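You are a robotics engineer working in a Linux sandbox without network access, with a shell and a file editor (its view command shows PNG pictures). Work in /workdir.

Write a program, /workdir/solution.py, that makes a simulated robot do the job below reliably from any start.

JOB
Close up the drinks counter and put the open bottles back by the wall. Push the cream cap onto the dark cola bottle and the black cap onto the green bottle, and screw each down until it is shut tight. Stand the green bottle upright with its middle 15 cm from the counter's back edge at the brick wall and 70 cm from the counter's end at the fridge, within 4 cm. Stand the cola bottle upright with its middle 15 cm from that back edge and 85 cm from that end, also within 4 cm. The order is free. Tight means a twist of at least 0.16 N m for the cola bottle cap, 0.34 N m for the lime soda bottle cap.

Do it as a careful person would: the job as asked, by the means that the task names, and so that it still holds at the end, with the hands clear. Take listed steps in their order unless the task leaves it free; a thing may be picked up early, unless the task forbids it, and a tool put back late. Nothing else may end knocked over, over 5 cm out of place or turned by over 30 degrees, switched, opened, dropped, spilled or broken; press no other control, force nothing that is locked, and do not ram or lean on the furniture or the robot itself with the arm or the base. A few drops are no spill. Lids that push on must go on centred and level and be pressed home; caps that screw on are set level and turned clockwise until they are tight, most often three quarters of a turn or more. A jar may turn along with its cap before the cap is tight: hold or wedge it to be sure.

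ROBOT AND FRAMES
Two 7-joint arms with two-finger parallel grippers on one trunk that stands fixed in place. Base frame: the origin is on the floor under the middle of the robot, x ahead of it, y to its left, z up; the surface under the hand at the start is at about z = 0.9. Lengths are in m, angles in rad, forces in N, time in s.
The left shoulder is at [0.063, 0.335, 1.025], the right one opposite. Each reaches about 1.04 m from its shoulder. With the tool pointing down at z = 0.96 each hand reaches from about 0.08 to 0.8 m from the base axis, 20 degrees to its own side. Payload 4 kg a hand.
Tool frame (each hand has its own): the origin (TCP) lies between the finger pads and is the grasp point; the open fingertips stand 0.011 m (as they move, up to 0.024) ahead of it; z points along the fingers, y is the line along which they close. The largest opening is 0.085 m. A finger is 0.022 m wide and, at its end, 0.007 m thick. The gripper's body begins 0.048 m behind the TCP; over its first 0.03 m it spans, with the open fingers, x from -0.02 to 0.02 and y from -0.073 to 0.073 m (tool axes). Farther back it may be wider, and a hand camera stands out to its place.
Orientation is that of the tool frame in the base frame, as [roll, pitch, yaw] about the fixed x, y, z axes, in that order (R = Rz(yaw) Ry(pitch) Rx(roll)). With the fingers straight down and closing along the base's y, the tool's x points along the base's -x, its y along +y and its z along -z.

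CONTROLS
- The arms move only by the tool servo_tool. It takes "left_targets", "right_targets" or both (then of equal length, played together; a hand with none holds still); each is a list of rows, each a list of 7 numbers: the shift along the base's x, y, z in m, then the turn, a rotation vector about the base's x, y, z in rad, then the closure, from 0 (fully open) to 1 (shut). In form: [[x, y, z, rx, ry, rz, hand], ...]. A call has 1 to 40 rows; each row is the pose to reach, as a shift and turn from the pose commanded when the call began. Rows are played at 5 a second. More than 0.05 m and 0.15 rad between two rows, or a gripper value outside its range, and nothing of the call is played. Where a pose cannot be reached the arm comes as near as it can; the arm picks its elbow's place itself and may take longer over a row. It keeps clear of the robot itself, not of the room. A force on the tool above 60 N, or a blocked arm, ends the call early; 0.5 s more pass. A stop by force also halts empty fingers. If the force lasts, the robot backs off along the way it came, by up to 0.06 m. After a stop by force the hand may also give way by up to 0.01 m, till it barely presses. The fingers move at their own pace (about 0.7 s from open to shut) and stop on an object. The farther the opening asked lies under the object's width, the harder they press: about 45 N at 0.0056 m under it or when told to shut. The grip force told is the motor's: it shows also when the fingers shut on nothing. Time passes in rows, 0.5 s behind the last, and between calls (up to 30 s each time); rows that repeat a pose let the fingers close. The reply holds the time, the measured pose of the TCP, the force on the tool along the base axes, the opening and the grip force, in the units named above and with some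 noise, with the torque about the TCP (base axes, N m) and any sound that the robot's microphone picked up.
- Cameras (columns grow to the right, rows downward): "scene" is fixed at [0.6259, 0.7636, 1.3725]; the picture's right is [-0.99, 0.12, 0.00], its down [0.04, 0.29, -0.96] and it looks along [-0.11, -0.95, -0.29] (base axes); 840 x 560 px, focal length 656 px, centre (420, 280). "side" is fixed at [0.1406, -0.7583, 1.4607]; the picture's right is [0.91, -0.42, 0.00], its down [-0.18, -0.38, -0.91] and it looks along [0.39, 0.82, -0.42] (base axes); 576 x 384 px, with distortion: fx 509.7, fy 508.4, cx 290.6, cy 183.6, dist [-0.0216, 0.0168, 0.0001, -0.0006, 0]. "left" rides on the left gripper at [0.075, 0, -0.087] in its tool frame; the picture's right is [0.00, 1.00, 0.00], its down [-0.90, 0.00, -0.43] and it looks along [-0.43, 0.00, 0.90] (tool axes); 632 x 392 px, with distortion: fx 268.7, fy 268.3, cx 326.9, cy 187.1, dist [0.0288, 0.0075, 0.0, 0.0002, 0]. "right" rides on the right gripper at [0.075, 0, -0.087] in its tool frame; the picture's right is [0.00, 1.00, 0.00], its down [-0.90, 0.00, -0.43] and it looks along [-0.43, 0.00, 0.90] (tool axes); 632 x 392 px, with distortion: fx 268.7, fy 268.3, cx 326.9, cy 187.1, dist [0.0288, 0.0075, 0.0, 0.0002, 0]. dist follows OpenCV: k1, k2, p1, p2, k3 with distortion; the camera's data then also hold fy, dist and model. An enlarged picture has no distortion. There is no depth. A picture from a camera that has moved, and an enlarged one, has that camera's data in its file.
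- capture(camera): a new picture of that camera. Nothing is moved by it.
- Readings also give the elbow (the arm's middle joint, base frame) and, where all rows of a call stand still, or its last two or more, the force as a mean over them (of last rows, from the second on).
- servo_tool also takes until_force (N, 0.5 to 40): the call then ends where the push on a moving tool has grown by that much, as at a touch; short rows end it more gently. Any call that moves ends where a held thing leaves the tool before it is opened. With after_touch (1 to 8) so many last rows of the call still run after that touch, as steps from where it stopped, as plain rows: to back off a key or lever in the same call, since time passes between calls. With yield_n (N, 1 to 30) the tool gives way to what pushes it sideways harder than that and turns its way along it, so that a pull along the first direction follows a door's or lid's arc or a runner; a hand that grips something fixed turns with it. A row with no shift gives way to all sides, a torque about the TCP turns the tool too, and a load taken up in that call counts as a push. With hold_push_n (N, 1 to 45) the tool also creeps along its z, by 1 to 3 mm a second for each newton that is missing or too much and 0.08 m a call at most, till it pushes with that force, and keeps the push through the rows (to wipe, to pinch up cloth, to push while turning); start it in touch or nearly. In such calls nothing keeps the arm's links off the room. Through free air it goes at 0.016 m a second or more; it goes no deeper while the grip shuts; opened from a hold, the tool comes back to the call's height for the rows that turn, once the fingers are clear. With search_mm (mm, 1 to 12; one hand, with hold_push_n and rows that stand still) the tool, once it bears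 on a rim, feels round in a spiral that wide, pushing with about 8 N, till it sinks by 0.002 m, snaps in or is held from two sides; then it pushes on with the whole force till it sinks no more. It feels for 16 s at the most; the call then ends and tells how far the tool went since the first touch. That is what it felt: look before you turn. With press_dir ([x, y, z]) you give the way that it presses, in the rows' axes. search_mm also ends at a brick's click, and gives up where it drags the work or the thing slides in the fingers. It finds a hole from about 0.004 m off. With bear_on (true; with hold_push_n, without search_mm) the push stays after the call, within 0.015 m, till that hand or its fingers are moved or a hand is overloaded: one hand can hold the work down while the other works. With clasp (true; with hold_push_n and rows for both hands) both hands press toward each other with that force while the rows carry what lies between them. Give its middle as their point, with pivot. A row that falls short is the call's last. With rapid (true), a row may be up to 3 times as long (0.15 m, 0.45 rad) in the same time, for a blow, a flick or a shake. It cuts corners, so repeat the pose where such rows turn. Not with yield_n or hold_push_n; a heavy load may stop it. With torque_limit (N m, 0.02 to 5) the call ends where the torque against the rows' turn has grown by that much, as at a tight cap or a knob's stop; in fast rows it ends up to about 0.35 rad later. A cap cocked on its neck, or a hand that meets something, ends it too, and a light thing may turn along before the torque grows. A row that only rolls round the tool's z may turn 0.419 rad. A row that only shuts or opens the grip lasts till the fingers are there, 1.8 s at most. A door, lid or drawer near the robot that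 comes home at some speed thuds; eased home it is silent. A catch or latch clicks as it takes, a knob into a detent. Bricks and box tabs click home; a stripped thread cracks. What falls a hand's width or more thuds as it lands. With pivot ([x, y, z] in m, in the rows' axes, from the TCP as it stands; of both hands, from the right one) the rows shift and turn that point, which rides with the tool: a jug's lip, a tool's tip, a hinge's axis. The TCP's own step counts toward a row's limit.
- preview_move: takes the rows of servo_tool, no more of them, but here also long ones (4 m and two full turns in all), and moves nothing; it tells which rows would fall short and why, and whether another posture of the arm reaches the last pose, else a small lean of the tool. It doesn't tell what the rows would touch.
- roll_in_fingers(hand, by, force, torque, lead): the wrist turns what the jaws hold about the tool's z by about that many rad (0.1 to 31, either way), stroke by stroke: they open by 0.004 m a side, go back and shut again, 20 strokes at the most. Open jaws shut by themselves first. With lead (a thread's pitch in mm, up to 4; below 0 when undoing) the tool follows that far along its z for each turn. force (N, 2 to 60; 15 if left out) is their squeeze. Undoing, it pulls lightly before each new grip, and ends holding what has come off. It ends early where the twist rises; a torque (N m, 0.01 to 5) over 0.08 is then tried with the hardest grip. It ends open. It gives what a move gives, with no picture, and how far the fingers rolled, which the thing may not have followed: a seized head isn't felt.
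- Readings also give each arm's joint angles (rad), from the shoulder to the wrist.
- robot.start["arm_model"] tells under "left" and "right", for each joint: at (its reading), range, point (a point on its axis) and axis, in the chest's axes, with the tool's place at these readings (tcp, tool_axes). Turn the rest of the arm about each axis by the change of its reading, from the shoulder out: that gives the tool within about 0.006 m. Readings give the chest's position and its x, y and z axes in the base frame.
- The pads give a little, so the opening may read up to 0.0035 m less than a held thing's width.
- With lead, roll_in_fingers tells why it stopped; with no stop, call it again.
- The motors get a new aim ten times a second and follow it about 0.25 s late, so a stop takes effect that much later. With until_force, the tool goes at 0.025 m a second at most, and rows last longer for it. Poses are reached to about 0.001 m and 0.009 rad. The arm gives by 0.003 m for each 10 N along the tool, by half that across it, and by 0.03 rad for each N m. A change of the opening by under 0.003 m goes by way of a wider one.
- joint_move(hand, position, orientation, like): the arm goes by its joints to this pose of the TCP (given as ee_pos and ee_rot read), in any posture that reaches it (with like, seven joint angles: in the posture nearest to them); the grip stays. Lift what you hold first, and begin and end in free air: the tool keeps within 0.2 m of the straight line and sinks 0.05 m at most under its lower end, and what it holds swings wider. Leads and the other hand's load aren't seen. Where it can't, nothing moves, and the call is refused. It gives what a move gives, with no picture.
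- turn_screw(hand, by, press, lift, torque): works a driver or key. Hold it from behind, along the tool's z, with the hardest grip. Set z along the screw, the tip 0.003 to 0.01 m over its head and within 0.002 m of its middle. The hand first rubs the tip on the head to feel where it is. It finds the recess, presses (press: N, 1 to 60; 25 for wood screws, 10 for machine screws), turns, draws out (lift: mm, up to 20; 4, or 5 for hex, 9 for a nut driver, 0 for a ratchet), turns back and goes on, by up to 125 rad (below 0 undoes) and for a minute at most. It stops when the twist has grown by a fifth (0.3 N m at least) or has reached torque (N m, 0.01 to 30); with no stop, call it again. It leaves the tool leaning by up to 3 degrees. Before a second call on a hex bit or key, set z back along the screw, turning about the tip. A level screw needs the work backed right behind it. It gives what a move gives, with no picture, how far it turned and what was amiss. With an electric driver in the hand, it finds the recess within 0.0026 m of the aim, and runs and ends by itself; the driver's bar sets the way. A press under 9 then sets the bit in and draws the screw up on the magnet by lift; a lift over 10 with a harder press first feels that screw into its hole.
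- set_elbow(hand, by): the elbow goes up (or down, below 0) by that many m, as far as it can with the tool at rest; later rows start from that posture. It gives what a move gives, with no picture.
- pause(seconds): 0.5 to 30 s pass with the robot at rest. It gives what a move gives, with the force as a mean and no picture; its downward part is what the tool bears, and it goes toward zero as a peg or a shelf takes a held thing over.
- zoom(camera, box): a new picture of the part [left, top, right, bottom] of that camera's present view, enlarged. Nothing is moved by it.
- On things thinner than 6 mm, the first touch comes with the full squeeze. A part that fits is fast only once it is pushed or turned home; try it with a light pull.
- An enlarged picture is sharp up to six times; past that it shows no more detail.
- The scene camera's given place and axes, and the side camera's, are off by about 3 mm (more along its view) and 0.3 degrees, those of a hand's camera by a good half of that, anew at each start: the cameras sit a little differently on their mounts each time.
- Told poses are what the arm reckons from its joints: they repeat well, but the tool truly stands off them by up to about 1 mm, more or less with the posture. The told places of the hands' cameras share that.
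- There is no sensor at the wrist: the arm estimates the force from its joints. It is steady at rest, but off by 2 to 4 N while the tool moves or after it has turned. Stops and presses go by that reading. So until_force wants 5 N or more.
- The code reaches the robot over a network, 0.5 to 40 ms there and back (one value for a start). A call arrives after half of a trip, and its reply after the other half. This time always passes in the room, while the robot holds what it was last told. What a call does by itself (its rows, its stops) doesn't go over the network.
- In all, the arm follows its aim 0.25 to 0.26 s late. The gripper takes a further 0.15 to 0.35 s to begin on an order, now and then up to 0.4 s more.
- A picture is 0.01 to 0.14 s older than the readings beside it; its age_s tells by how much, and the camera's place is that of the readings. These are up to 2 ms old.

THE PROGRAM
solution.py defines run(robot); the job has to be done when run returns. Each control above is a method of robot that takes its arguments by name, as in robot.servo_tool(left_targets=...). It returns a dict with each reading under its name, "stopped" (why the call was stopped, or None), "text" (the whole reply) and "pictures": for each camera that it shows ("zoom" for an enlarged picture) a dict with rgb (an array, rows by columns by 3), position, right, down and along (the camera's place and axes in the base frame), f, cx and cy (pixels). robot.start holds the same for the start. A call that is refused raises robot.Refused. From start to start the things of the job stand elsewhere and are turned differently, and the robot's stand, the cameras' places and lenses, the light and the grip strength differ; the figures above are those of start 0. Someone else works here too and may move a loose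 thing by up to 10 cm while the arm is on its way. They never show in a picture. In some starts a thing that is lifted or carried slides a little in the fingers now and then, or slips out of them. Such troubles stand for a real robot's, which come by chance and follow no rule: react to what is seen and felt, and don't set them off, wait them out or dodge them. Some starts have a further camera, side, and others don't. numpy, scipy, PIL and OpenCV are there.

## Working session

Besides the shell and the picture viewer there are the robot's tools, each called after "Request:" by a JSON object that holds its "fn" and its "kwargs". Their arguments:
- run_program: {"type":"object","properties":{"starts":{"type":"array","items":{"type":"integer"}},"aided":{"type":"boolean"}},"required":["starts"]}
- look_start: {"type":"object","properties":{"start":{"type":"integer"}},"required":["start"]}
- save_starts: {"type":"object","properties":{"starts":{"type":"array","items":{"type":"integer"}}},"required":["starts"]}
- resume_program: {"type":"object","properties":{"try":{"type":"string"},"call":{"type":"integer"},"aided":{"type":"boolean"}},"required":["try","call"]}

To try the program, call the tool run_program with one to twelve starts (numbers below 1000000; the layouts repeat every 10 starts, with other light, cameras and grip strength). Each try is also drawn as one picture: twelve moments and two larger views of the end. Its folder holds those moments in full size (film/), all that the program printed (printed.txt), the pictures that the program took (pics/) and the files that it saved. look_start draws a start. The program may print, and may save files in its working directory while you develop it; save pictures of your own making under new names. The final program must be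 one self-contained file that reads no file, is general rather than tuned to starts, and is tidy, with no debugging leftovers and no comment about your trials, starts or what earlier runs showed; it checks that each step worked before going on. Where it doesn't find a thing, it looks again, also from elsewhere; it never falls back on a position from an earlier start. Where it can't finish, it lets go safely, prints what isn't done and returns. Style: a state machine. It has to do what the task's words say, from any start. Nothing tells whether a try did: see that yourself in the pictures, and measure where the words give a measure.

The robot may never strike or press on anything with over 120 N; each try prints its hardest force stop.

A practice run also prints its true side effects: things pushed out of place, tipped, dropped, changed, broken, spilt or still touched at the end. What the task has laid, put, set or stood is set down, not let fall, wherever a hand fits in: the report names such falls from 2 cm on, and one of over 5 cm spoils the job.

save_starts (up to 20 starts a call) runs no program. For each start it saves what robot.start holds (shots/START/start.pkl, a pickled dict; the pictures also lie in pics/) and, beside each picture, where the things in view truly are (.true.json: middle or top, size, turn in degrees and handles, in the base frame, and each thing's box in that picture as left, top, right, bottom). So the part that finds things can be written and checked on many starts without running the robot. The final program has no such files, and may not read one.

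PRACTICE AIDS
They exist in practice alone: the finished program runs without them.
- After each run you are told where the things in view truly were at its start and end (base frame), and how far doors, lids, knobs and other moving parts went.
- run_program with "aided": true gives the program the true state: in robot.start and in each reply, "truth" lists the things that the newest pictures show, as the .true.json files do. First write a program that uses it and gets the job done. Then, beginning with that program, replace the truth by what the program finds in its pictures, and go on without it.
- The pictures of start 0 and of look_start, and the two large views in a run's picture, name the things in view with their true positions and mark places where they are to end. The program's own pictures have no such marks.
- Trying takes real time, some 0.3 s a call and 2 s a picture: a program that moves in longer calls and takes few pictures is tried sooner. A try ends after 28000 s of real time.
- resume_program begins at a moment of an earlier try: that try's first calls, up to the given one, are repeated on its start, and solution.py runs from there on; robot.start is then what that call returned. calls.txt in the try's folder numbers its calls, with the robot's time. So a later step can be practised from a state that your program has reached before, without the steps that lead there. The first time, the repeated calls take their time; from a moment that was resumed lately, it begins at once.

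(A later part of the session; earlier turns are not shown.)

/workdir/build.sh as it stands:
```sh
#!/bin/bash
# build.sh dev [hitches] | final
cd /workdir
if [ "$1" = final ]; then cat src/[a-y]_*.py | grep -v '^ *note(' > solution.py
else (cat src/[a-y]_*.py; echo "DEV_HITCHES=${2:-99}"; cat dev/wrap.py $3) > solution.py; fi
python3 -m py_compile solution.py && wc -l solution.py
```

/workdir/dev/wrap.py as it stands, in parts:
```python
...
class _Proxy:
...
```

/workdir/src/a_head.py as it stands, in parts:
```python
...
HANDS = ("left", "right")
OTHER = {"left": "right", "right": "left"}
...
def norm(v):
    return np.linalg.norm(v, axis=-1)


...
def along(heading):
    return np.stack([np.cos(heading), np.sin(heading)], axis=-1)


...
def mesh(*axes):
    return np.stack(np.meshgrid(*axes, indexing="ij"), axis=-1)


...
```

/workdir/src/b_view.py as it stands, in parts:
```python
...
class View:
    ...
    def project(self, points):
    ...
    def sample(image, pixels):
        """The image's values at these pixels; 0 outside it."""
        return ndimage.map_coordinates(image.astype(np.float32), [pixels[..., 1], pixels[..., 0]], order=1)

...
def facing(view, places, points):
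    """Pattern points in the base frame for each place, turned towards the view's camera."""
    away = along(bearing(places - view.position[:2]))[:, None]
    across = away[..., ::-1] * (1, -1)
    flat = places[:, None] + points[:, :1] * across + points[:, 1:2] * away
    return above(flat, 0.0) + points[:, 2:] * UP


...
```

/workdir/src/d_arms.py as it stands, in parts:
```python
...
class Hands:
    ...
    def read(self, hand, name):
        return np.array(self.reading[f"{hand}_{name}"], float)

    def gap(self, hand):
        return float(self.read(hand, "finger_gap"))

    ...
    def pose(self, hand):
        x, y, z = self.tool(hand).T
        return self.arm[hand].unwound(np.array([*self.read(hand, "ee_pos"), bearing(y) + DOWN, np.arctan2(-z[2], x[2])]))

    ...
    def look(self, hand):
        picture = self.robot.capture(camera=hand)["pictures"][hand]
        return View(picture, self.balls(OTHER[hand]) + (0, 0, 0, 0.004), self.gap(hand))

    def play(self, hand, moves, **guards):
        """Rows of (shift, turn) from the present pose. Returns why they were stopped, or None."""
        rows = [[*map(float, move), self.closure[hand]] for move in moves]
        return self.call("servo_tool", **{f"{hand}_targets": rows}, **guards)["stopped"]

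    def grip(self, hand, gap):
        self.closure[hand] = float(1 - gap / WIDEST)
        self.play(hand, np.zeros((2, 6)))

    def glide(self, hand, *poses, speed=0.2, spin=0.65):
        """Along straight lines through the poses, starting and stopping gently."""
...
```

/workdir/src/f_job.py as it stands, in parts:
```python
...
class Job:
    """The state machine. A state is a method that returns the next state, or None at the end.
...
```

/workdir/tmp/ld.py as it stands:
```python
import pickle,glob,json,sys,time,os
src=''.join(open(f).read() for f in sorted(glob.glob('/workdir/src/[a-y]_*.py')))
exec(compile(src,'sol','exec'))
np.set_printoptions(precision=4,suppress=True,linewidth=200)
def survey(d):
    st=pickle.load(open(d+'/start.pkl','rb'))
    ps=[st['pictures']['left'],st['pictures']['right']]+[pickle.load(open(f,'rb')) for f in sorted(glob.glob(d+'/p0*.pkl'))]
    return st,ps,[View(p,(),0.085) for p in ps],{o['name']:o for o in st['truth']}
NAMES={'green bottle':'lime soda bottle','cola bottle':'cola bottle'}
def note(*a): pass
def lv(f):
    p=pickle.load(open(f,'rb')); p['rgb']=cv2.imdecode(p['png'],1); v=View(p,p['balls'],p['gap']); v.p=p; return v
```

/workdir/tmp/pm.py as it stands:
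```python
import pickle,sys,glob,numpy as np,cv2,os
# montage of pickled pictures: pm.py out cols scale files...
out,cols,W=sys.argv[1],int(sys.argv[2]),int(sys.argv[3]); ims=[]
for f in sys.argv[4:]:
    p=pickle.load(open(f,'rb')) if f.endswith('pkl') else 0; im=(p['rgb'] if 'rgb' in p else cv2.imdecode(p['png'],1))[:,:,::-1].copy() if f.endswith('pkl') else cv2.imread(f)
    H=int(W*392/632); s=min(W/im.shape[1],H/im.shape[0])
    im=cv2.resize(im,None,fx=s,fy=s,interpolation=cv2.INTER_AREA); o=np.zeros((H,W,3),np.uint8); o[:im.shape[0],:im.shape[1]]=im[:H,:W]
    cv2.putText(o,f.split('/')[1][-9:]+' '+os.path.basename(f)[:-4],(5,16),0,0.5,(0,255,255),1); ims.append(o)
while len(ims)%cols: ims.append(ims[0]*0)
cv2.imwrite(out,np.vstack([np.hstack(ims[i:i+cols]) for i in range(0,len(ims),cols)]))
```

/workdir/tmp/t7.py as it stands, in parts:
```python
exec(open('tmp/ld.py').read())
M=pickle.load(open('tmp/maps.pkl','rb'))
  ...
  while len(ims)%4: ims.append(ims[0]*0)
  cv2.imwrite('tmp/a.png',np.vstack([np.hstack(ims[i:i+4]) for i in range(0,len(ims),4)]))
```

```bash
cd /workdir; grep -A32 -E "^176 " runs/013_start12/log.txt | grep -v -E "STOP|view" | cut -c1-150; cat > tmp/hb.py <<'E'
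import sys,re,numpy as np
for d in sys.argv[1:]:
    out=[]; pos=None
    for l in open(d+'/log.txt'):
        if l[0].isdigit():
            m=re.match(r'(\d+) \S+ carry/glide . (\[.*?\])',l); pos=np.array(eval(m[2])) if m else None; n=l.split()[0]
        m=re.match(r' +T (.*bottle) (\[.*\]) yaw (\S+) tilt (\S+)',l)
        if m and pos is not None:
            p=np.array(eval(m[2])); e=1000*(p-pos-(0,0,0.028 if 'lime' in m[1] else 0.0175))
            if abs(e[0])<50: out.append(f"{n}{m[1][0]}:z{1000*(pos[2]-.97):.0f} d{np.hypot(*e[:2]):.0f},{e[2]:.0f} t{m[4]}")
    print(d[5:],' | '.join(out))
E
python3 tmp/hb.py runs/01[123]_*
```

```text
176 t=379.2 tighten/glide R [0.5169, -0.0435, 1.1501] F[-2.5, 4.9, -3.0] M[-0.76, -0.19, -0.01] gap 0.0439 0.1N el [ 0.27 -0.22  1.37]
      T cola bottle [0.524, -0.04, 0.987] yaw 85.0 tilt 0
177 t=381.3 carry/look_from/swing R [0.4499, -0.22, 1.24] F[-2.7, 5.3, -4.5] M[-0.46, -0.16, 0.01] gap 0.0439 0.1N el [ 0.14 -0.31  1.44]
178 t=None carry/look_from/look
      T cola bottle [0.524, -0.04, 0.988] yaw 85.0 tilt 0
179 t=None carry/look
      T cola bottle [0.524, -0.04, 0.987] yaw 85.0 tilt 0
      # follow green bottle [ 0.8965 -0.1673] 0.2806 ERRmm [-1.5 -2.3]
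      # way [ 0.5246 -0.0391 -1.35  ] [ 0.8962 -0.017  -0.3   ] 20
180 t=383.1 carry/glide L [0.5263, -0.0418, 0.9818] F[-0.1, -0.3, -3.3] M[-0.24, -0.04, -0.16] gap 0.0552 25.5N el [0.36 0.28 1.32]
      T cola bottle [0.527, -0.041, 0.99] yaw 87.0 tilt 0
      T cola bottle cap [0.527, -0.041, 1.073] yaw -28.0 tilt 0
181 t=388.1 carry/glide L [0.8954, -0.0169, 0.9817] F[0.5, 1.4, -0.7] M[-0.19, 0.11, -0.4] gap 0.0552 25.3N el [0.38 0.14 1.23]
      T cola bottle [0.893, -0.015, 0.99] yaw 148.0 tilt 16
      T cola bottle cap [0.915, -0.022, 1.07] yaw 34.0 tilt 16
182 t=389.7 carry/stand_bottle/feel_down L [0.8956, -0.017, 0.9817] F[1.1, 0.6, 1.0] M[0.04, 0.09, -0.21] gap 0.0552 24.7N el [0.38 0.14 1.23]
183 t=391.0 carry/stand_bottle/grip L [0.8954, -0.017, 0.9815] F[0.3, 1.0, -0.3] M[0.04, 0.01, -0.25] gap 0.066 0.1N el [0.38 0.14 1.23]
      T cola bottle [0.877, -0.01, 0.989] yaw 148.0 tilt 5
      T cola bottle cap [0.885, -0.011, 1.072] yaw 33.0 tilt 5
184 t=395.1 let_go/swing R [0.1997, -0.5598, 1.2405] F[-1.1, 4.2, -2.9] M[-0.41, -0.05, 0.11] gap 0.0439 0.1N el [ 0.04 -0.31  1.44]
      T cola bottle cap [0.884, -0.012, 1.072] yaw 33.0 tilt 5
185 t=396.4 let_go/grip L [0.8964, -0.0171, 0.9822] F[0.1, 1.1, 1.5] M[0.01, 0.1, -0.16] gap 0.0848 0.0N el [0.38 0.14 1.23]
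      T cola bottle [0.878, -0.011, 0.989] yaw 148.0 tilt 5
      T cola bottle cap [0.885, -0.013, 1.072] yaw 33.0 tilt 5
186 t=398.3 let_go/glide L [0.8386, 0.0009, 0.9823] F[0.8, 0.4, -0.2] M[-0.17, 0.12, -0.1] gap 0.0848 0.0N el [0.35 0.14 1.26]
      T cola bottle [0.87, -0.008, 0.987] yaw 148.0 tilt 0
      T cola bottle cap [0.87, -0.008, 1.071] yaw 33.0 tilt 0
187 t=400.6 let_go/glide L [0.8391, 0.0012, 1.1997] F[-0.8, -1.2, 0.5] M[0.05, 0.17, 0.28] gap 0.0848 0.0N el [0.29 0.18 1.34]
188 t=403.0 let_go/swing L [0.6598, 0.2599, 1.2499] F[0.0, 1.5, -0.6] M[-0.03, -0.11, -0.14] gap 0.0848 0.1N el [0.1  0.33 1.44]
189 t=404.0 survey/grip L [0.66, 0.2597, 1.2498] F[-0.3, 1.7, -0.3] M[0.04, -0.1, -0.18] gap 0.0848 0.1N el [0.1  0.33 1.44]
011_start0 61l:z13 d3,-0 t1 | 62l:z11 d2,0 t0 | 163l:z11 d3,1 t1 | 164l:z12 d3,0 t0 | 205c:z12 d3,-0 t0 | 206c:z11 d3,0 t0 | 374c:z12 d2,-1 t0 | 375c:z13 d2,-1 t0
011_start1 34l:z12 d2,-1 t0 | 35l:z12 d1,-1 t0 | 84c:z11 d2,-1 t1 | 85c:z13 d2,-0 t0 | 184c:z12 d2,-1 t0 | 185c:z12 d11,-12 t0 | 234l:z12 d4,-1 t0 | 235l:z11 d4,-0 t0
011_start2 
011_start3 67c:z12 d7,-0 t0 | 68c:z12 d7,-0 t0 | 293c:z12 d7,1 t0 | 294c:z12 d8,-0 t0
012_start1 36l:z12 d4,-0 t0 | 37l:z12 d4,0 t0
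012_start2 35l:z12 d2,0 t1 | 36l:z12 d2,0 t0 | 106l:z12 d2,1 t0 | 107l:z11 d2,1 t0
012_start3 89c:z12 d1,-1 t0 | 90c:z13 d1,-0 t0
012_start4 36c:z12 d4,-1 t0 | 37c:z12 d3,-1 t1
012_start5 36c:z12 d2,-0 t0 | 37c:z12 d3,1 t0
012_start6 140c:z11 d4,-1 t0 | 141c:z12 d3,-0 t0
012_start7 35l:z11 d4,-0 t0 | 36l:z13 d4,-1 t1 | 357l:z12 d2,-0 t0 | 358l:z12 d2,0 t0
012_start8 35l:z12 d0,-1 t0 | 36l:z12 d0,-1 t0
012_start9 36c:z12 d7,-0 t0 | 37c:z12 d7,-1 t0
013_start10 33l:z12 d3,0 t0 | 34l:z12 d3,-0 t0 | 79l:z12 d2,-0 t0 | 80l:z12 d2,-1 t0 | 118c:z12 d1,-0 t1 | 119c:z13 d2,-0 t0 | 166c:z12 d1,0 t0 | 167c:z13 d1,-0 t0
013_start11 34l:z12 d6,0 t1 | 35l:z13 d6,0 t0 | 75c:z12 d5,-0 t1 | 76c:z13 d5,-1 t1 | 121c:z12 d5,1 t0 | 122c:z13 d5,1 t1 | 123c:z12 d4,1 t0 | 162l:z13 d1,0 t1 | 163l:z11 d1,-0 t0 | 208l:z12 d1,-0 t0 | 209l:z13 d1,-1 t0
013_start12 33l:z11 d1,-1 t0 | 34l:z12 d2,-1 t0 | 81l:z12 d3,0 t1 | 82l:z12 d3,0 t1 | 122c:z12 d1,-0 t0 | 123c:z12 d1,-0 t1 | 180c:z12 d1,-9 t0 | 181c:z12 d3,-9 t16 | 219c:z11 d2,0 t0 | 220c:z13 d1,-0 t0
013_start13 34c:z11 d1,-1 t1 | 35c:z13 d1,-0 t1 | 80c:z13 d1,-0 t0 | 81c:z12 d1,1 t0 | 119l:z12 d2,-1 t0 | 120l:z12 d2,0 t1 | 172l:z13 d3,0 t0 | 173l:z4 d2,-1 t1
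013_start14 34c:z12 d1,1 t0 | 35c:z12 d0,1 t0 | 80c:z12 d0,-0 t1 | 81c:z12 d0,-0 t0 | 119l:z12 d1,0 t0 | 120l:z12 d1,-1 t0 | 209l:z12 d8,-1 t0 | 210l:z12 d9,-1 t0 | 237l:z12 d9,0 t0 | 238l:z12 d9,0 t0
013_start15 33l:z11 d1,-0 t0 | 34l:z12 d0,0 t0 | 79l:z12 d1,0 t1 | 80l:z12 d1,0 t1 | 118c:z11 d3,0 t1 | 119c:z12 d2,0 t0 | 164c:z12 d2,-1 t0 | 165c:z12 d2,-1 t0
013_start16 79l:z12 d3,-1 t0 | 80l:z12 d2,-1 t0 | 118c:z12 d5,-0 t0 | 119c:z13 d6,-0 t0 | 182c:z12 d2,-1 t0 | 183c:z11 d2,-3 t1 | 231c:z12 d2,1 t0 | 232c:z12 d0,-12 t1
013_start17 33l:z12 d1,-1 t0 | 34l:z11 d1,-1 t0 | 79l:z12 d0,0 t0 | 80l:z12 d1,0 t0 | 120c:z12 d1,-0 t0 | 121c:z12 d1,-0 t0 | 159c:z12 d1,-1 t0 | 160c:z12 d1,-0 t0 | 206c:z12 d1,-1 t0 | 207c:z12 d1,-1 t0
013_start18 33l:z12 d2,-1 t1 | 34l:z12 d2,-0 t0 | 81l:z12 d1,0 t0 | 82l:z14 d2,-1 t0 | 120c:z12 d4,-0 t0 | 121c:z12 d4,-0 t0 | 166c:z12 d4,-0 t0 | 167c:z12 d4,1 t0
013_start19 34c:z12 d2,-0 t0 | 35c:z12 d2,0 t0 | 80c:z12 d1,0 t0 | 81c:z11 d2,1 t0 | 119l:z12 d1,-0 t1 | 120l:z12 d1,0 t0 | 165l:z12 d1,0 t0 | 166l:z11 d1,-0 t1
```

```bash
cd /workdir; ls runs/013_start12 | grep carry | tr '\n' ' '; python3 tmp/pm.py tmp/b.png 3 600 $(ls runs/013_start12/*carry.pkl | sed -n '2p;4p;8p') $(ls runs/013_start19/*carry.pkl | sed -n '2p;4p;8p')
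```

```text
v012_carry.pkl v013_carry.pkl v021_carry.pkl v022_carry.pkl v033_carry.pkl v034_carry.pkl v042_carry.pkl v043_carry.pkl v054_carry.pkl v055_carry.pkl 
```

View /workdir/tmp/b.png

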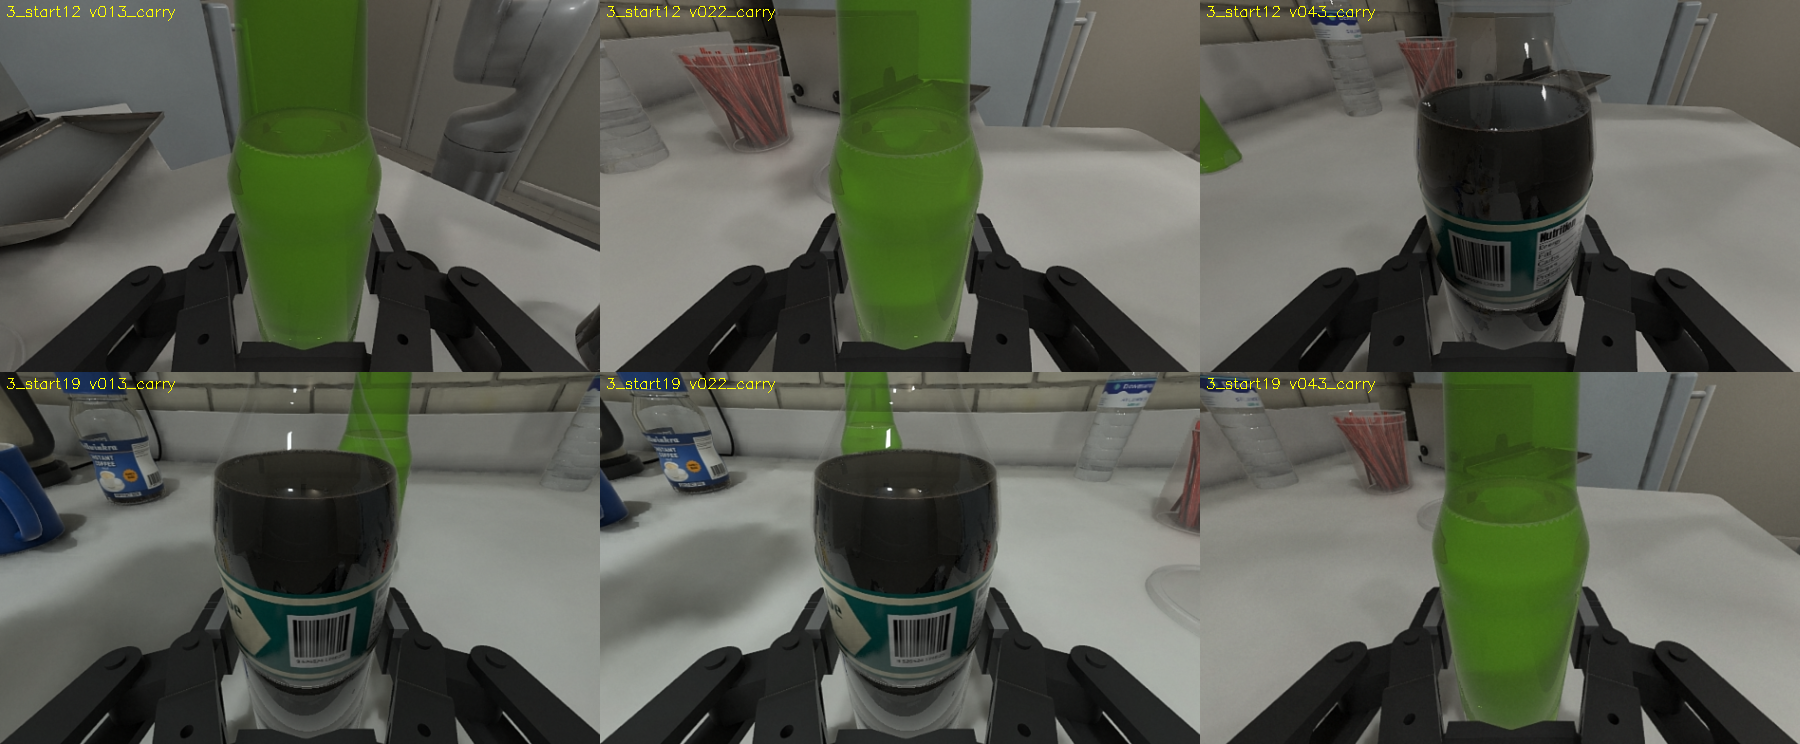

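```bash
cd /workdir; cat > tmp/t17.py <<'E'
exec(open('tmp/ld.py').read())
import matplotlib; matplotlib.use('Agg'); import matplotlib.pyplot as plt
hs=np.arange(0,0.2,0.001); rs=np.arange(0.005,0.036,0.0002); acc={0:[],1:[]}
for d in sorted(glob.glob('runs/013_*')):
    fs=sorted(glob.glob(d+'/v*.pkl'))
    for f,g in zip(fs,fs[1:]):
        if 'take' in f and 'carry' in g:
            v=lv(f); T=v.p['truth']
            k=int(np.argmin([norm(np.array(T[n]['centre'][:2])-v.position[:2]-0.14*v.axes[2,:2]) for n in NAMES.values()])); xy=np.array(T[list(NAMES.values())[k]]['centre'][:2])
            D=norm(xy-v.position[:2]); g=mesh(hs,rs); r=g[...,1].ravel(); h=g[...,0].ravel(); e=0
            for s in (1,-1):
                P=np.column_stack([s*r*np.sqrt(1-(r/D)**2),-r*r/D,h]); px=v.project(facing(v,xy[None],P)[0])
                im=np.dstack([v.sample(np.log(v.p['rgb'][...,c]+8.),px).reshape(g.shape[:2]) for c in range(3)])
                acc[k].append(norm(np.gradient(im,axis=1)))
fig,ax=plt.subplots(1,2,figsize=(12,10))
for k in (0,1):
    m=np.mean(acc[k],0); ax[k].imshow(m,origin='lower',extent=(5,36,0,200),aspect='auto'); ax[k].grid(alpha=.3)
    m=ndimage.gaussian_filter(m,(0.5,3)); print([(int(h*1000),round(float(rs[m[i].argmax()]*1000),1)) for i,h in enumerate(hs) if i%5==0])
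plt.savefig('tmp/a.png',dpi=60)
E
python3 tmp/t17.py; grep -n "carry/look$" runs/013_start19/log.txt runs/013_start12/log.txt; grep -h grip_bottle runs/013_start19/log.txt | head -1
```

```text
runs/013_start19/log.txt:64:33 t=None carry/look
runs/013_start19/log.txt:169:79 t=None carry/look
runs/013_start19/log.txt:239:118 t=None carry/look
runs/013_start19/log.txt:335:164 t=None carry/look
runs/013_start12/log.txt:62:32 t=None carry/look
runs/013_start12/log.txt:154:80 t=None carry/look
runs/013_start12/log.txt:229:121 t=None carry/look
runs/013_start12/log.txt:369:179 t=None carry/look
runs/013_start12/log.txt:445:218 t=None carry/look
30 t=80.4 take_bottle/grip_bottle/grip R [0.5167, 0.0661, 0.9696] F[0.0, -4.3, 1.1] M[-0.1, 0.33, 0.18] gap 0.0566 38.7N el [ 0.18 -0.05  1.31]Traceback (most recent call last):
  File "/workdir/tmp/t17.py", line 2, in <module>
    import matplotlib; matplotlib.use('Agg'); import matplotlib.pyplot as plt
    ^^^^^^^^^^^^^^^^^
ModuleNotFoundError: No module named 'matplotlib'
```

```bash
cd /workdir; sed -i '/matplotlib/d; /^fig/d; /^plt/d; s/; ax\[k\].imshow.*//' tmp/t17.py; python3 tmp/t17.py
cat > dev/tilt.py <<'E'
def run(robot):
    robot = _Proxy(robot)
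    job = Job(robot); H = job.hands
    h = min(HANDS, key=lambda k: H.pose(k)[2]); o = OTHER[h]
    p0 = H.pose(h); a = np.append(along(p0[3]), np.zeros(4))
    H.look(h)
    for d in (0.005, 0.007, 0.008, -0.02, -0.007, 0.007):
        H.play(h, np.zeros((3, 6)), hold_push_n=10, press_dir=[0, 0, -1])
        H.play(h, np.outer(np.linspace(0, d, 9)[1:], a), hold_push_n=10, press_dir=[0, 0, -1])
        H.look(h)
    for up, back in ((0.01, 0), (0.008, 0), (0, 0.01), (-0.012, 0), (0, -0.016)):
        H.grip(h, 0.07)
        H.glide(h, H.pose(h) + (*(-back * a[:2]), up, 0, 0), speed=0.04)
        H.grip(h, 0.0); H.look(h)
    for d in (0.012, 0.012, -0.024):
        H.play(h, np.zeros((3, 6)), hold_push_n=10, press_dir=[0, 0, -1])
        H.play(h, np.outer(np.linspace(0, d, 9)[1:], a), hold_push_n=10, press_dir=[0, 0, -1])
        H.look(h)
E
./build.sh dev 6 dev/tilt.py
```

```text
[(0, 25.0), (5, 25.6), (10, 25.6), (15, 25.8), (20, 26.2), (25, 26.2), (30, 26.4), (35, 26.6), (40, 26.6), (45, 26.2), (50, 26.2), (55, 26.2), (60, 26.0), (65, 26.0), (70, 26.2), (75, 26.2), (80, 26.2), (85, 26.0), (90, 26.2), (95, 26.2), (100, 26.0), (105, 26.4), (110, 26.0), (115, 25.4), (120, 23.0), (125, 20.4), (130, 19.2), (135, 18.4), (140, 18.2), (145, 17.4), (150, 16.8), (155, 16.0), (160, 35.8), (165, 5.0), (170, 5.0), (175, 5.0), (180, 5.0), (185, 5.0), (190, 5.0), (195, 5.0)]
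[(0, 25.2), (5, 23.0), (10, 24.8), (15, 25.4), (20, 8.8), (25, 8.6), (30, 24.0), (35, 24.6), (40, 25.2), (45, 25.8), (50, 25.6), (55, 25.6), (60, 28.0), (65, 25.8), (70, 8.4), (75, 8.6), (80, 10.8), (85, 11.0), (90, 26.8), (95, 27.0), (100, 27.2), (105, 27.0), (110, 26.4), (115, 27.8), (120, 28.2), (125, 25.2), (130, 24.4), (135, 31.2), (140, 31.2), (145, 5.0), (150, 35.8), (155, 35.8), (160, 25.4), (165, 5.0), (170, 5.0), (175, 5.0), (180, 5.0), (185, 5.0), (190, 5.0), (195, 5.0)]
1387 solution.py
```

Request:
{"fn": "resume_program", "kwargs": {"try": "013_start19", "call": 31, "aided": true}}

```text
start 19: the program ran to its end; ended at 139 s after 48 calls; force stops 0; side effects: cola bottle is still touched; picture: runs/014_start19/film.png
truly, at the start (base frame, m): cola bottle middle [0.518, 0.062, 0.987], turned -165.0 degrees; lime soda bottle middle [0.635, 0.037, 0.998], turned 14.0 degrees; counter top [0.61, 0.187, 0.9], turned -90.0 degrees; lime soda bottle cap middle [0.41, -0.195, 0.907], turned -90.0 degrees; cola bottle cap middle [0.41, 0.165, 0.907], turned -90.0 degrees; stirrer tub lid middle [0.579, -0.261, 0.904], turned -90.0 degrees
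truly, at the end (base frame, m): cola bottle middle [0.521, 0.065, 0.988], turned -163.0 degrees; lime soda bottle middle [0.635, 0.037, 0.998], turned 14.0 degrees; counter top [0.61, 0.187, 0.9], turned -90.0 degrees; cola bottle cap middle [0.41, 0.165, 0.907], turned -90.0 degrees; top wide unit drawer middle [0.561, -0.105, 0.776], slid to 0.0 (shut 0.0, open 0.685); lime soda bottle cap middle [0.41, -0.195, 0.907], turned -90.0 degrees; stirrer tub lid middle [0.579, -0.261, 0.904], turned -90.0 degrees; second wide unit drawer middle [0.561, -0.105, 0.632], slid to 0.0 (shut 0.0, open 0.685); mug middle [0.65, 0.4, 0.947], turned -110.0 degrees; coffee jar middle [0.8, 0.385, 0.981], turned -90.0 degrees; coffee jar lid middle [0.8, 0.385, 1.053], turned -90.0 degrees; paper cup middle [0.55, 0.53, 0.956], turned -90.0 degrees; coffee stirrer middle [0.741, -0.312, 0.959], turned 52.0 degrees; coffee stirrer middle [0.74, -0.315, 0.959], turned 58.0 degrees; coffee stirrer middle [0.728, -0.322, 0.958], turned 84.0 degrees; coffee stirrer middle [0.742, -0.32, 0.956], turned 45.0 degrees
truly, parts that move: top wide unit drawer slides from 0 (shut) to 685 (open) mm: 0 at the start, 0 to 0 on the way, 0 at the end; second wide unit drawer slides from 0 (shut) to 685 (open) mm: 0 at the start, 0 to 0 on the way, 0 at the end
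```

```bash
cd /workdir; grep -v -E "view|t=None" runs/014_start19/log.txt | cut -c1-110 | head -70
```

```text
      T cola bottle [0.518, 0.065, 0.987] yaw -163.0 tilt 0
      T lime soda bottle [0.635, 0.037, 0.998] yaw 14.0 tilt 0
      T cola bottle cap [0.41, 0.165, 0.907] yaw -90.0 tilt 0
      T lime soda bottle cap [0.41, -0.195, 0.907] yaw -90.0 tilt 0
2 t=86.3  R [0.5165, 0.0663, 0.9628] F[-1.8, -2.8, 1.2] M[-0.06, 0.46, -0.04] gap 0.0846 0.0N el [ 0.18 -0.04 
3 t=88.4  R [0.5214, 0.0666, 0.9419] F[-0.1, -1.6, 0.7] M[-0.3, 0.24, 0.02] gap 0.0846 0.0N el [ 0.19 -0.03  1
5 t=89.6  R [0.5219, 0.0665, 0.9403] F[-0.6, -2.3, 9.1] M[-0.37, 0.82, 0.03] gap 0.0846 0.1N el [ 0.19 -0.03  
6 t=91.8  R [0.5249, 0.068, 0.9392] F[-4.4, -4.1, 11.5] M[-0.45, 1.59, 0.09] gap 0.0846 0.0N el [ 0.19 -0.03  
8 t=93.0  R [0.5257, 0.0686, 0.9395] F[-4.5, -4.2, 10.5] M[-0.33, 1.44, 0.17] gap 0.0846 0.1N el [ 0.19 -0.03 
9 t=95.1  R [0.533, 0.0698, 0.9398] F[-5.5, -4.6, 9.2] M[-0.31, 1.17, 0.34] gap 0.0846 0.1N el [ 0.2  -0.03  1
11 t=96.3  R [0.5333, 0.0699, 0.9399] F[-6.0, -4.1, 9.3] M[-0.33, 1.16, 0.21] gap 0.0846 0.0N el [ 0.2  -0.03 
12 t=98.4  R [0.5194, 0.0653, 0.9412] F[4.3, -2.5, 10.3] M[-0.2, 1.09, 0.43] gap 0.0846 0.0N el [ 0.19 -0.03  
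14 t=99.6  R [0.5193, 0.0654, 0.9412] F[4.2, -2.6, 10.7] M[-0.27, 1.1, 0.42] gap 0.0846 0.2N el [ 0.19 -0.03  
15 t=101.8  R [0.5122, 0.0648, 0.9411] F[5.1, -1.6, 8.0] M[-0.11, 0.78, 0.15] gap 0.0846 0.1N el [ 0.18 -0.03 
17 t=103.0  R [0.5121, 0.0648, 0.9409] F[4.4, -2.2, 9.0] M[-0.28, 0.96, 0.23] gap 0.0846 0.0N el [ 0.18 -0.03 
18 t=105.1  R [0.5135, 0.0659, 0.9397] F[-4.4, -4.2, 8.8] M[-0.31, 1.21, 0.17] gap 0.0846 0.0N el [ 0.18 -0.03
20 t=106.5 grip R [0.5139, 0.0661, 0.9392] F[-2.2, -3.8, 8.2] M[-0.35, 1.07, 0.18] gap 0.0698 0.1N el [ 0.18 -
21 t=107.8 glide R [0.5165, 0.0654, 0.946] F[-1.0, -3.7, 2.1] M[-0.09, 0.45, 0.19] gap 0.0698 0.1N el [ 0.18 -
22 t=109.7 grip R [0.5164, 0.0655, 0.946] F[-0.1, -2.7, 2.5] M[-0.1, 0.65, 0.08] gap 0.0566 38.7N el [ 0.18 -0
24 t=111.1 grip R [0.5164, 0.0655, 0.946] F[-0.1, -2.6, 2.3] M[-0.19, 0.71, 0.02] gap 0.0698 0.1N el [ 0.18 -0
25 t=112.4 glide R [0.5164, 0.0655, 0.9538] F[1.0, -1.9, 1.6] M[-0.13, 0.49, 0.06] gap 0.0698 0.0N el [ 0.18 -
26 t=114.4 grip R [0.5163, 0.0655, 0.9539] F[0.6, -3.1, 1.4] M[-0.05, 0.48, 0.17] gap 0.0566 38.2N el [ 0.18 -
28 t=115.8 grip R [0.5163, 0.0655, 0.9539] F[0.0, -3.0, 1.0] M[-0.05, 0.43, 0.28] gap 0.071 0.0N el [ 0.18 -0.
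29 t=117.1 glide R [0.5062, 0.064, 0.9536] F[1.1, -3.3, 0.2] M[-0.1, 0.34, 0.33] gap 0.071 0.1N el [ 0.18 -0.0
30 t=119.2 grip R [0.5062, 0.064, 0.9537] F[1.1, -3.3, 1.2] M[-0.11, 0.45, 0.18] gap 0.0569 38.6N el [ 0.18 -0
32 t=120.6 grip R [0.5062, 0.064, 0.9537] F[0.7, -2.9, 1.3] M[-0.04, 0.48, 0.21] gap 0.0706 0.1N el [ 0.18 -0.
33 t=121.9 glide R [0.5064, 0.0637, 0.9417] F[0.2, -2.4, 2.6] M[-0.04, 0.72, 0.12] gap 0.0706 0.1N el [ 0.18 -
34 t=123.7 grip R [0.5064, 0.0637, 0.9417] F[-0.2, -1.6, 2.0] M[-0.1, 0.54, -0.05] gap 0.0566 38.8N el [ 0.18 
36 t=125.2 grip R [0.5064, 0.0637, 0.9417] F[-0.2, -1.8, 2.0] M[-0.15, 0.45, 0.04] gap 0.0698 0.0N el [ 0.18 -
37 t=126.7 glide R [0.5222, 0.0666, 0.9418] F[-0.8, -2.8, 0.6] M[0.07, 0.37, 0.1] gap 0.0698 0.0N el [ 0.19 -0
38 t=128.7 grip R [0.5224, 0.0664, 0.9418] F[-0.8, -3.0, 0.0] M[0.08, 0.11, 0.13] gap 0.0566 38.6N el [ 0.19 -
40 t=129.9  R [0.5224, 0.0664, 0.9418] F[-4.5, -4.1, 11.0] M[-0.21, 0.14, 0.14] gap 0.0566 38.6N el [ 0.19 -0.
41 t=132.0  R [0.5325, 0.0694, 0.9416] F[-6.5, -4.2, 9.0] M[-0.29, 0.39, 0.21] gap 0.0562 38.8N el [ 0.19 -0.0
      T cola bottle [0.528, 0.068, 0.988] yaw -163.0 tilt 0
43 t=133.2  R [0.5326, 0.0694, 0.9416] F[-5.5, -2.9, 12.2] M[-0.41, 0.39, -0.05] gap 0.0562 38.1N el [ 0.19 -0
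44 t=135.4  R [0.5454, 0.0711, 0.9418] F[-4.5, -2.7, 4.9] M[-0.01, 0.12, 0.08] gap 0.0562 38.6N el [ 0.2  -0.0
      T cola bottle [0.541, 0.069, 0.988] yaw -163.0 tilt 0
46 t=136.6  R [0.5455, 0.0711, 0.9417] F[-4.0, -1.6, 9.0] M[-0.17, 0.35, -0.24] gap 0.0562 38.1N el [ 0.2  -0.
47 t=138.7  R [0.5251, 0.0665, 0.942] F[4.4, -1.7, 11.1] M[-0.2, 0.46, -0.02] gap 0.0562 38.3N el [ 0.19 -0.03
      T cola bottle [0.521, 0.065, 0.988] yaw -163.0 tilt 0
```

```bash
cd /workdir; cat > dev/tilt.py <<'E'
def run(robot):
    robot = _Proxy(robot)
    job = Job(robot); H = job.hands
    h = min(HANDS, key=lambda k: H.pose(k)[2]); o = OTHER[h]; H.closure[h] = 1.0
    p0 = H.pose(h); a = np.append(along(p0[3]), np.zeros(4)); g = H.gap(h)
    H.look(h)
    def lean(d):
        H.grip(h, g - 0.004)
        H.play(h, np.outer(np.append(np.zeros(4), np.linspace(0, d, 9)), a), hold_push_n=8, press_dir=[0, 0, -1])
        H.grip(h, 0.0)
        H.look(h)
    for d in (0.005, 0.007, 0.008, -0.02, -0.009, 0.009): lean(d)
    for up, back in ((0.01, 0), (0.008, 0), (0, 0.01), (-0.012, 0), (0, -0.016), (0.006, 0.008)):
        H.grip(h, 0.07)
        H.glide(h, H.pose(h) + (*(-back * a[:2]), up, 0, 0), speed=0.04)
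        H.grip(h, 0.0); H.look(h)
    for d in (0.012, 0.012, -0.024): lean(d)
E
./build.sh dev 6 dev/tilt.py
```

```text
1386 solution.py
```

Request:
{"fn": "resume_program", "kwargs": {"try": "013_start19", "call": 31, "aided": true}}

```text
start 19: the program ran to its end; ended at 165 s after 61 calls; force stops 0; side effects: cola bottle is still touched; picture: runs/015_start19/film.png
truly, at the start (base frame, m): cola bottle middle [0.518, 0.062, 0.987], turned -165.0 degrees; lime soda bottle middle [0.635, 0.037, 0.998], turned 14.0 degrees; counter top [0.61, 0.187, 0.9], turned -90.0 degrees; lime soda bottle cap middle [0.41, -0.195, 0.907], turned -90.0 degrees; cola bottle cap middle [0.41, 0.165, 0.907], turned -90.0 degrees; stirrer tub lid middle [0.579, -0.261, 0.904], turned -90.0 degrees
truly, at the end (base frame, m): cola bottle middle [0.521, 0.065, 0.988], turned -157.0 degrees; lime soda bottle middle [0.635, 0.037, 0.998], turned 14.0 degrees; counter top [0.61, 0.187, 0.9], turned -90.0 degrees; cola bottle cap middle [0.41, 0.165, 0.907], turned -90.0 degrees; top wide unit drawer middle [0.561, -0.105, 0.776], slid to 0.0 (shut 0.0, open 0.685); stirrer tub lid middle [0.579, -0.261, 0.904], turned -90.0 degrees; mug middle [0.65, 0.4, 0.947], turned -110.0 degrees; second wide unit drawer middle [0.561, -0.105, 0.632], slid to 0.0 (shut 0.0, open 0.685); coffee jar middle [0.8, 0.385, 0.981], turned -90.0 degrees; coffee jar lid middle [0.8, 0.385, 1.053], turned -90.0 degrees; paper cup middle [0.55, 0.53, 0.956], turned -90.0 degrees; coffee stirrer middle [0.741, -0.312, 0.959], turned 52.0 degrees; coffee stirrer middle [0.74, -0.315, 0.959], turned 58.0 degrees; coffee stirrer middle [0.728, -0.322, 0.958], turned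 84.0 degrees; coffee stirrer middle [0.742, -0.32, 0.956], turned 45.0 degrees; coffee stirrer middle [0.736, -0.323, 0.956], turned 93.0 degrees
truly, parts that move: top wide unit drawer slides from 0 (shut) to 685 (open) mm: 0 at the start, 0 to 0 on the way, 0 at the end; second wide unit drawer slides from 0 (shut) to 685 (open) mm: 0 at the start, 0 to 0 on the way, 0 at the end
```

Request:
{"fn": "resume_program", "kwargs": {"try": "013_start12", "call": 30, "aided": true}}

```text
start 12: the program ran to its end; ended at 164 s after 61 calls; force stops 0; side effects: lime soda bottle is still touched; picture: runs/016_start12/film.png
truly, at the start (base frame, m): cola bottle middle [0.285, -0.159, 0.987], turned 67.0 degrees; lime soda bottle middle [0.402, -0.277, 0.998], turned 120.0 degrees; counter top [0.61, 0.087, 0.9], turned -90.0 degrees; cola bottle cap middle [0.328, 0.1, 0.907], turned -90.0 degrees; lime soda bottle cap middle [0.328, -0.26, 0.907], turned -90.0 degrees; mug middle [0.65, 0.3, 0.947], turned -110.0 degrees; coffee jar lid middle [0.8, 0.285, 1.053], turned -90.0 degrees
truly, at the end (base frame, m): cola bottle middle [0.285, -0.159, 0.987], turned 67.0 degrees; lime soda bottle middle [0.407, -0.273, 0.998], turned 127.0 degrees; counter top [0.61, 0.087, 0.9], turned -90.0 degrees; lime soda bottle cap middle [0.328, -0.26, 0.907], turned -90.0 degrees; stirrer tub lid middle [0.579, -0.361, 0.904], turned -90.0 degrees; straw dispenser lid middle [0.503, -0.588, 0.914], turned -117.0 degrees; coffee stirrer middle [0.718, -0.433, 0.958], turned 105.0 degrees; coffee stirrer middle [0.715, -0.442, 0.958], turned 126.0 degrees; coffee stirrer middle [0.71, -0.455, 0.96], turned 160.0 degrees; coffee stirrer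 middle [0.714, -0.453, 0.959], turned 136.0 degrees; coffee stirrer middle [0.728, -0.422, 0.958], turned 84.0 degrees; coffee stirrer middle [0.725, -0.432, 0.956], turned 110.0 degrees; coffee stirrer middle [0.736, -0.423, 0.956], turned 93.0 degrees; coffee stirrer middle [0.74, -0.415, 0.959], turned 58.0 degrees; coffee stirrer middle [0.741, -0.412, 0.959], turned 52.0 degrees; coffee stirrer middle [0.742, -0.42, 0.956], turned 45.0 degrees
truly, parts that move: kettle switch turns from 0 (shut) to 14 (open) degrees: 0 at the start, 0 to 0 on the way, 0 at the end
```

```bash
cd /workdir; for d in runs/015* runs/016*; do grep -v -E "view|t=None|glide|cap" $d/log.txt | cut -c1-105 | head -36; done
```

```text
      T cola bottle [0.518, 0.065, 0.987] yaw -163.0 tilt 0
      T lime soda bottle [0.635, 0.037, 0.998] yaw 14.0 tilt 0
2 t=86.0 lean/grip R [0.5165, 0.0664, 0.9697] F[0.3, -1.4, 1.5] M[0.02, 0.49, -0.09] gap 0.0566 20.5N el 
3 t=89.1 lean R [0.5197, 0.0673, 0.9698] F[-5.8, -3.1, 8.4] M[-0.21, 0.32, -0.1] gap 0.0566 19.8N el [ 0.
      T cola bottle [0.521, 0.066, 0.988] yaw -163.0 tilt 0
4 t=90.2 lean/grip R [0.52, 0.0673, 0.9699] F[-4.7, -2.5, 8.5] M[-0.21, 0.24, -0.09] gap 0.0566 37.5N el 
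6 t=91.7 lean/grip R [0.5198, 0.0673, 0.9698] F[-0.8, -1.6, 1.7] M[-0.17, 0.48, -0.02] gap 0.0566 19.9N e
7 t=94.8 lean R [0.5258, 0.0686, 0.97] F[-6.3, -4.8, 8.2] M[0.03, 0.37, 0.47] gap 0.0566 19.6N el [ 0.18 
      T cola bottle [0.527, 0.068, 0.988] yaw -162.0 tilt 1
8 t=95.9 lean/grip R [0.5257, 0.0685, 0.9699] F[-5.2, -4.4, 7.9] M[-0.15, 0.39, 0.6] gap 0.0566 37.6N el 
10 t=97.8 lean/grip R [0.5257, 0.0686, 0.9699] F[-2.4, -3.3, 1.3] M[0.09, 0.25, 0.37] gap 0.0566 19.8N el
11 t=101.0 lean R [0.5315, 0.0704, 0.9699] F[-2.5, -3.6, 7.3] M[-0.1, 0.58, 0.46] gap 0.0566 20.4N el [ 0
      T cola bottle [0.533, 0.069, 0.988] yaw -162.0 tilt 1
12 t=102.1 lean/grip R [0.5326, 0.0709, 0.9697] F[-2.0, -3.9, 8.4] M[-0.28, 0.72, 0.15] gap 0.0566 37.8N 
      T cola bottle [0.534, 0.07, 0.988] yaw -162.0 tilt 1
14 t=103.5 lean/grip R [0.5326, 0.0711, 0.9697] F[1.1, -2.8, 1.9] M[-0.16, 0.61, 0.29] gap 0.0566 19.7N e
15 t=106.6 lean R [0.5167, 0.0677, 0.9698] F[6.3, -1.7, 8.5] M[0.05, 0.13, 0.12] gap 0.0566 19.8N el [ 0.
      T cola bottle [0.518, 0.066, 0.988] yaw -162.0 tilt 1
16 t=107.8 lean/grip R [0.5163, 0.0676, 0.9698] F[5.2, -2.5, 8.6] M[-0.07, 0.21, 0.14] gap 0.0566 38.2N e
      T cola bottle [0.517, 0.066, 0.988] yaw -162.0 tilt 1
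18 t=109.2 lean/grip R [0.5166, 0.0677, 0.9698] F[2.3, -1.8, 0.7] M[-0.16, 0.45, 0.05] gap 0.0566 20.1N e
      T cola bottle [0.518, 0.066, 0.988] yaw -162.0 tilt 1
19 t=112.3 lean R [0.5108, 0.0657, 0.9696] F[5.5, -2.2, 8.6] M[-0.05, 0.28, 0.18] gap 0.0566 19.6N el [ 0
      T cola bottle [0.512, 0.065, 0.988] yaw -162.0 tilt 1
20 t=113.5 lean/grip R [0.5101, 0.0656, 0.9697] F[4.5, -2.1, 8.3] M[-0.01, 0.27, -0.01] gap 0.0566 37.9N 
      T cola bottle [0.511, 0.065, 0.988] yaw -162.0 tilt 1
22 t=114.9 lean/grip R [0.5103, 0.0656, 0.9697] F[0.5, -2.5, 2.2] M[0.03, 0.5, 0.13] gap 0.0566 20.1N el 
23 t=118.0 lean R [0.517, 0.0677, 0.9695] F[-4.3, -2.2, 9.4] M[-0.17, 0.75, 0.17] gap 0.0566 20.1N el [ 0
      T cola bottle [0.518, 0.067, 0.988] yaw -162.0 tilt 0
24 t=119.1 lean/grip R [0.5174, 0.0677, 0.9696] F[-3.7, -3.3, 8.2] M[-0.09, 0.54, 0.04] gap 0.0566 38.0N 
      T cola bottle [0.519, 0.067, 0.988] yaw -162.0 tilt 1
26 t=121.0 grip R [0.5173, 0.0678, 0.9697] F[-1.8, -2.5, 1.8] M[-0.01, 0.5, 0.11] gap 0.071 0.2N el [ 0.1
      T cola bottle [0.518, 0.067, 0.987] yaw -162.0 tilt 0
28 t=124.3 grip R [0.5191, 0.0673, 0.9767] F[-0.5, -0.2, 1.9] M[-0.09, 0.03, -0.19] gap 0.0566 38.8N el [
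      T cola bottle [0.518, 0.066, 0.988] yaw -162.0 tilt 0
30 t=125.7 grip R [0.519, 0.0672, 0.9759] F[-1.3, -2.6, 1.1] M[-0.13, 0.42, 0.36] gap 0.071 0.0N el [ 0.1
      T cola bottle [0.285, -0.159, 0.987] yaw 67.0 tilt 0
      T lime soda bottle [0.403, -0.278, 0.998] yaw 121.0 tilt 0
2 t=81.1 lean/grip L [0.4015, -0.2791, 0.9707] F[-4.1, -8.4, 3.0] M[0.38, -0.04, -0.06] gap 0.0516 11.8N 
3 t=84.2 lean L [0.3997, -0.2815, 0.9702] F[-5.6, -6.9, 6.5] M[0.19, 0.18, 0.04] gap 0.0512 11.1N el [0.3
      T lime soda bottle [0.401, -0.281, 0.998] yaw 122.0 tilt 1
4 t=85.6 lean/grip L [0.3999, -0.2815, 0.97] F[-4.8, -6.7, 7.4] M[0.2, 0.14, -0.07] gap 0.0512 27.2N el [
6 t=87.4 lean/grip L [0.4, -0.2814, 0.97] F[-4.2, -8.9, -1.2] M[-0.06, 0.19, 0.03] gap 0.0512 11.5N el [0
      T lime soda bottle [0.401, -0.28, 0.998] yaw 122.0 tilt 1
7 t=90.6 lean L [0.3958, -0.2861, 0.97] F[-4.7, -6.6, 8.4] M[0.52, -0.06, -0.13] gap 0.0508 11.3N el [0.3
      T lime soda bottle [0.397, -0.286, 0.999] yaw 124.0 tilt 5
8 t=91.7 lean/grip L [0.3958, -0.2863, 0.97] F[-4.5, -6.4, 7.8] M[0.48, 0.04, -0.22] gap 0.0508 26.8N el 
10 t=93.6 lean/grip L [0.3958, -0.2862, 0.97] F[-4.6, -10.2, 0.1] M[0.34, -0.02, -0.19] gap 0.0508 9.1N e
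11 t=96.8 lean L [0.3904, -0.2928, 0.9665] F[-4.5, -8.3, 6.3] M[0.21, 0.14, -0.15] gap 0.0504 8.0N el [0.
      T lime soda bottle [0.39, -0.294, 1.0] yaw 126.0 tilt 11
12 t=98.1 lean/grip L [0.3904, -0.2932, 0.9665] F[-5.7, -8.7, 5.8] M[0.28, -0.04, 0.05] gap 0.0504 27.0N 
14 t=100.0 lean/grip L [0.3904, -0.2931, 0.9665] F[-5.2, -10.4, -0.9] M[0.25, -0.08, 0.02] gap 0.0504 8.3
15 t=103.2 lean L [0.4001, -0.2804, 0.9619] F[-6.8, -12.7, 7.6] M[0.24, -0.07, -0.04] gap 0.0504 9.1N el 
      T lime soda bottle [0.403, -0.277, 0.999] yaw 125.0 tilt 2
16 t=104.5 lean/grip L [0.4007, -0.2803, 0.962] F[-6.1, -12.7, 7.6] M[0.24, -0.06, -0.13] gap 0.0504 27.1
      T lime soda bottle [0.404, -0.276, 0.999] yaw 126.0 tilt 2
18 t=105.9 lean/grip L [0.4005, -0.2805, 0.9619] F[-5.0, -10.2, -1.6] M[0.17, 0.02, 0.03] gap 0.0504 8.7N
      T lime soda bottle [0.404, -0.277, 0.998] yaw 126.0 tilt 2
19 t=109.1 lean L [0.4035, -0.2758, 0.9615] F[-8.3, -14.1, 8.0] M[0.32, -0.23, -0.06] gap 0.0504 8.1N el 
      T lime soda bottle [0.406, -0.273, 0.998] yaw 126.0 tilt 1
20 t=110.4 lean/grip L [0.4036, -0.2758, 0.9614] F[-9.1, -12.1, 9.0] M[0.52, -0.26, 0.01] gap 0.0504 27.5
22 t=111.8 lean/grip L [0.4035, -0.2758, 0.9614] F[-5.7, -11.2, 1.3] M[0.5, -0.34, -0.09] gap 0.0504 8.9N
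23 t=115.0 lean L [0.399, -0.2828, 0.9582] F[-2.6, -7.6, 6.5] M[0.25, 0.07, -0.19] gap 0.0504 8.8N el [0.
      T lime soda bottle [0.4, -0.281, 0.999] yaw 126.0 tilt 5
24 t=116.3 lean/grip L [0.3985, -0.283, 0.9582] F[-3.3, -9.1, 5.8] M[0.13, 0.06, -0.19] gap 0.0504 26.8N 
      T lime soda bottle [0.4, -0.282, 0.999] yaw 126.0 tilt 6
26 t=118.2 grip L [0.3985, -0.283, 0.9581] F[-3.5, -9.1, -1.6] M[0.18, 0.07, -0.2] gap 0.0701 0.0N el [0.
      T lime soda bottle [0.406, -0.274, 0.998] yaw 126.0 tilt 0
28 t=121.5 grip L [0.3987, -0.2827, 0.9624] F[-6.3, -9.5, -0.1] M[0.38, -0.08, 0.13] gap 0.0504 27.8N el 
30 t=122.9 grip L [0.3987, -0.2827, 0.9624] F[-6.4, -9.9, -1.3] M[0.26, 0.0, 0.08] gap 0.0701 0.0N el [0.
32 t=126.2 grip L [0.3984, -0.2828, 0.9703] F[-4.0, -10.4, -1.4] M[0.26, -0.1, -0.2] gap 0.0504 27.7N el 
34 t=127.6 grip L [0.3984, -0.2828, 0.9703] F[-4.9, -10.6, -1.4] M[0.23, -0.1, -0.14] gap 0.0701 0.0N el 
```

```bash
cd /workdir; sed -i 's/g - 0.004/g - 0.002/; s/(0.005, 0.007, 0.008, -0.02, -0.009, 0.009)/(0.007, 0.008, 0.009, -0.024, -0.012, 0.012)/' dev/tilt.py; ./build.sh dev 6 dev/tilt.py
```

```text
1386 solution.py
```

Request:
{"fn": "resume_program", "kwargs": {"try": "013_start19", "call": 31, "aided": true}}

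```text
start 19: the program ran to its end; ended at 170 s after 61 calls; force stops 0; side effects: cola bottle is still touched; picture: runs/017_start19/film.png
truly, at the start (base frame, m): cola bottle middle [0.518, 0.062, 0.987], turned -165.0 degrees; lime soda bottle middle [0.635, 0.037, 0.998], turned 14.0 degrees; counter top [0.61, 0.187, 0.9], turned -90.0 degrees; lime soda bottle cap middle [0.41, -0.195, 0.907], turned -90.0 degrees; cola bottle cap middle [0.41, 0.165, 0.907], turned -90.0 degrees; stirrer tub lid middle [0.579, -0.261, 0.904], turned -90.0 degrees
truly, at the end (base frame, m): cola bottle middle [0.509, 0.063, 0.988], turned -156.0 degrees; lime soda bottle middle [0.635, 0.037, 0.998], turned 14.0 degrees; counter top [0.61, 0.187, 0.9], turned -90.0 degrees; cola bottle cap middle [0.41, 0.165, 0.907], turned -90.0 degrees; top wide unit drawer middle [0.561, -0.105, 0.776], slid to 0.0 (shut 0.0, open 0.685); stirrer tub lid middle [0.579, -0.261, 0.904], turned -90.0 degrees; second wide unit drawer middle [0.561, -0.105, 0.632], slid to 0.0 (shut 0.0, open 0.685); mug middle [0.65, 0.4, 0.947], turned -110.0 degrees; coffee jar lid middle [0.8, 0.385, 1.053], turned -90.0 degrees; coffee jar middle [0.8, 0.385, 0.981], turned -90.0 degrees; paper cup middle [0.55, 0.53, 0.956], turned -90.0 degrees; coffee stirrer middle [0.741, -0.312, 0.959], turned 52.0 degrees; coffee stirrer middle [0.74, -0.315, 0.959], turned 58.0 degrees; coffee stirrer middle [0.728, -0.322, 0.958], turned 84.0 degrees; coffee stirrer middle [0.742, -0.32, 0.956], turned 45.0 degrees; coffee stirrer middle [0.736, -0.323, 0.956], turned 93.0 degrees
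truly, parts that move: top wide unit drawer slides from 0 (shut) to 685 (open) mm: 0 at the start, 0 to 0 on the way, 0 at the end; second wide unit drawer slides from 0 (shut) to 685 (open) mm: 0 at the start, 0 to 0 on the way, 0 at the end
```

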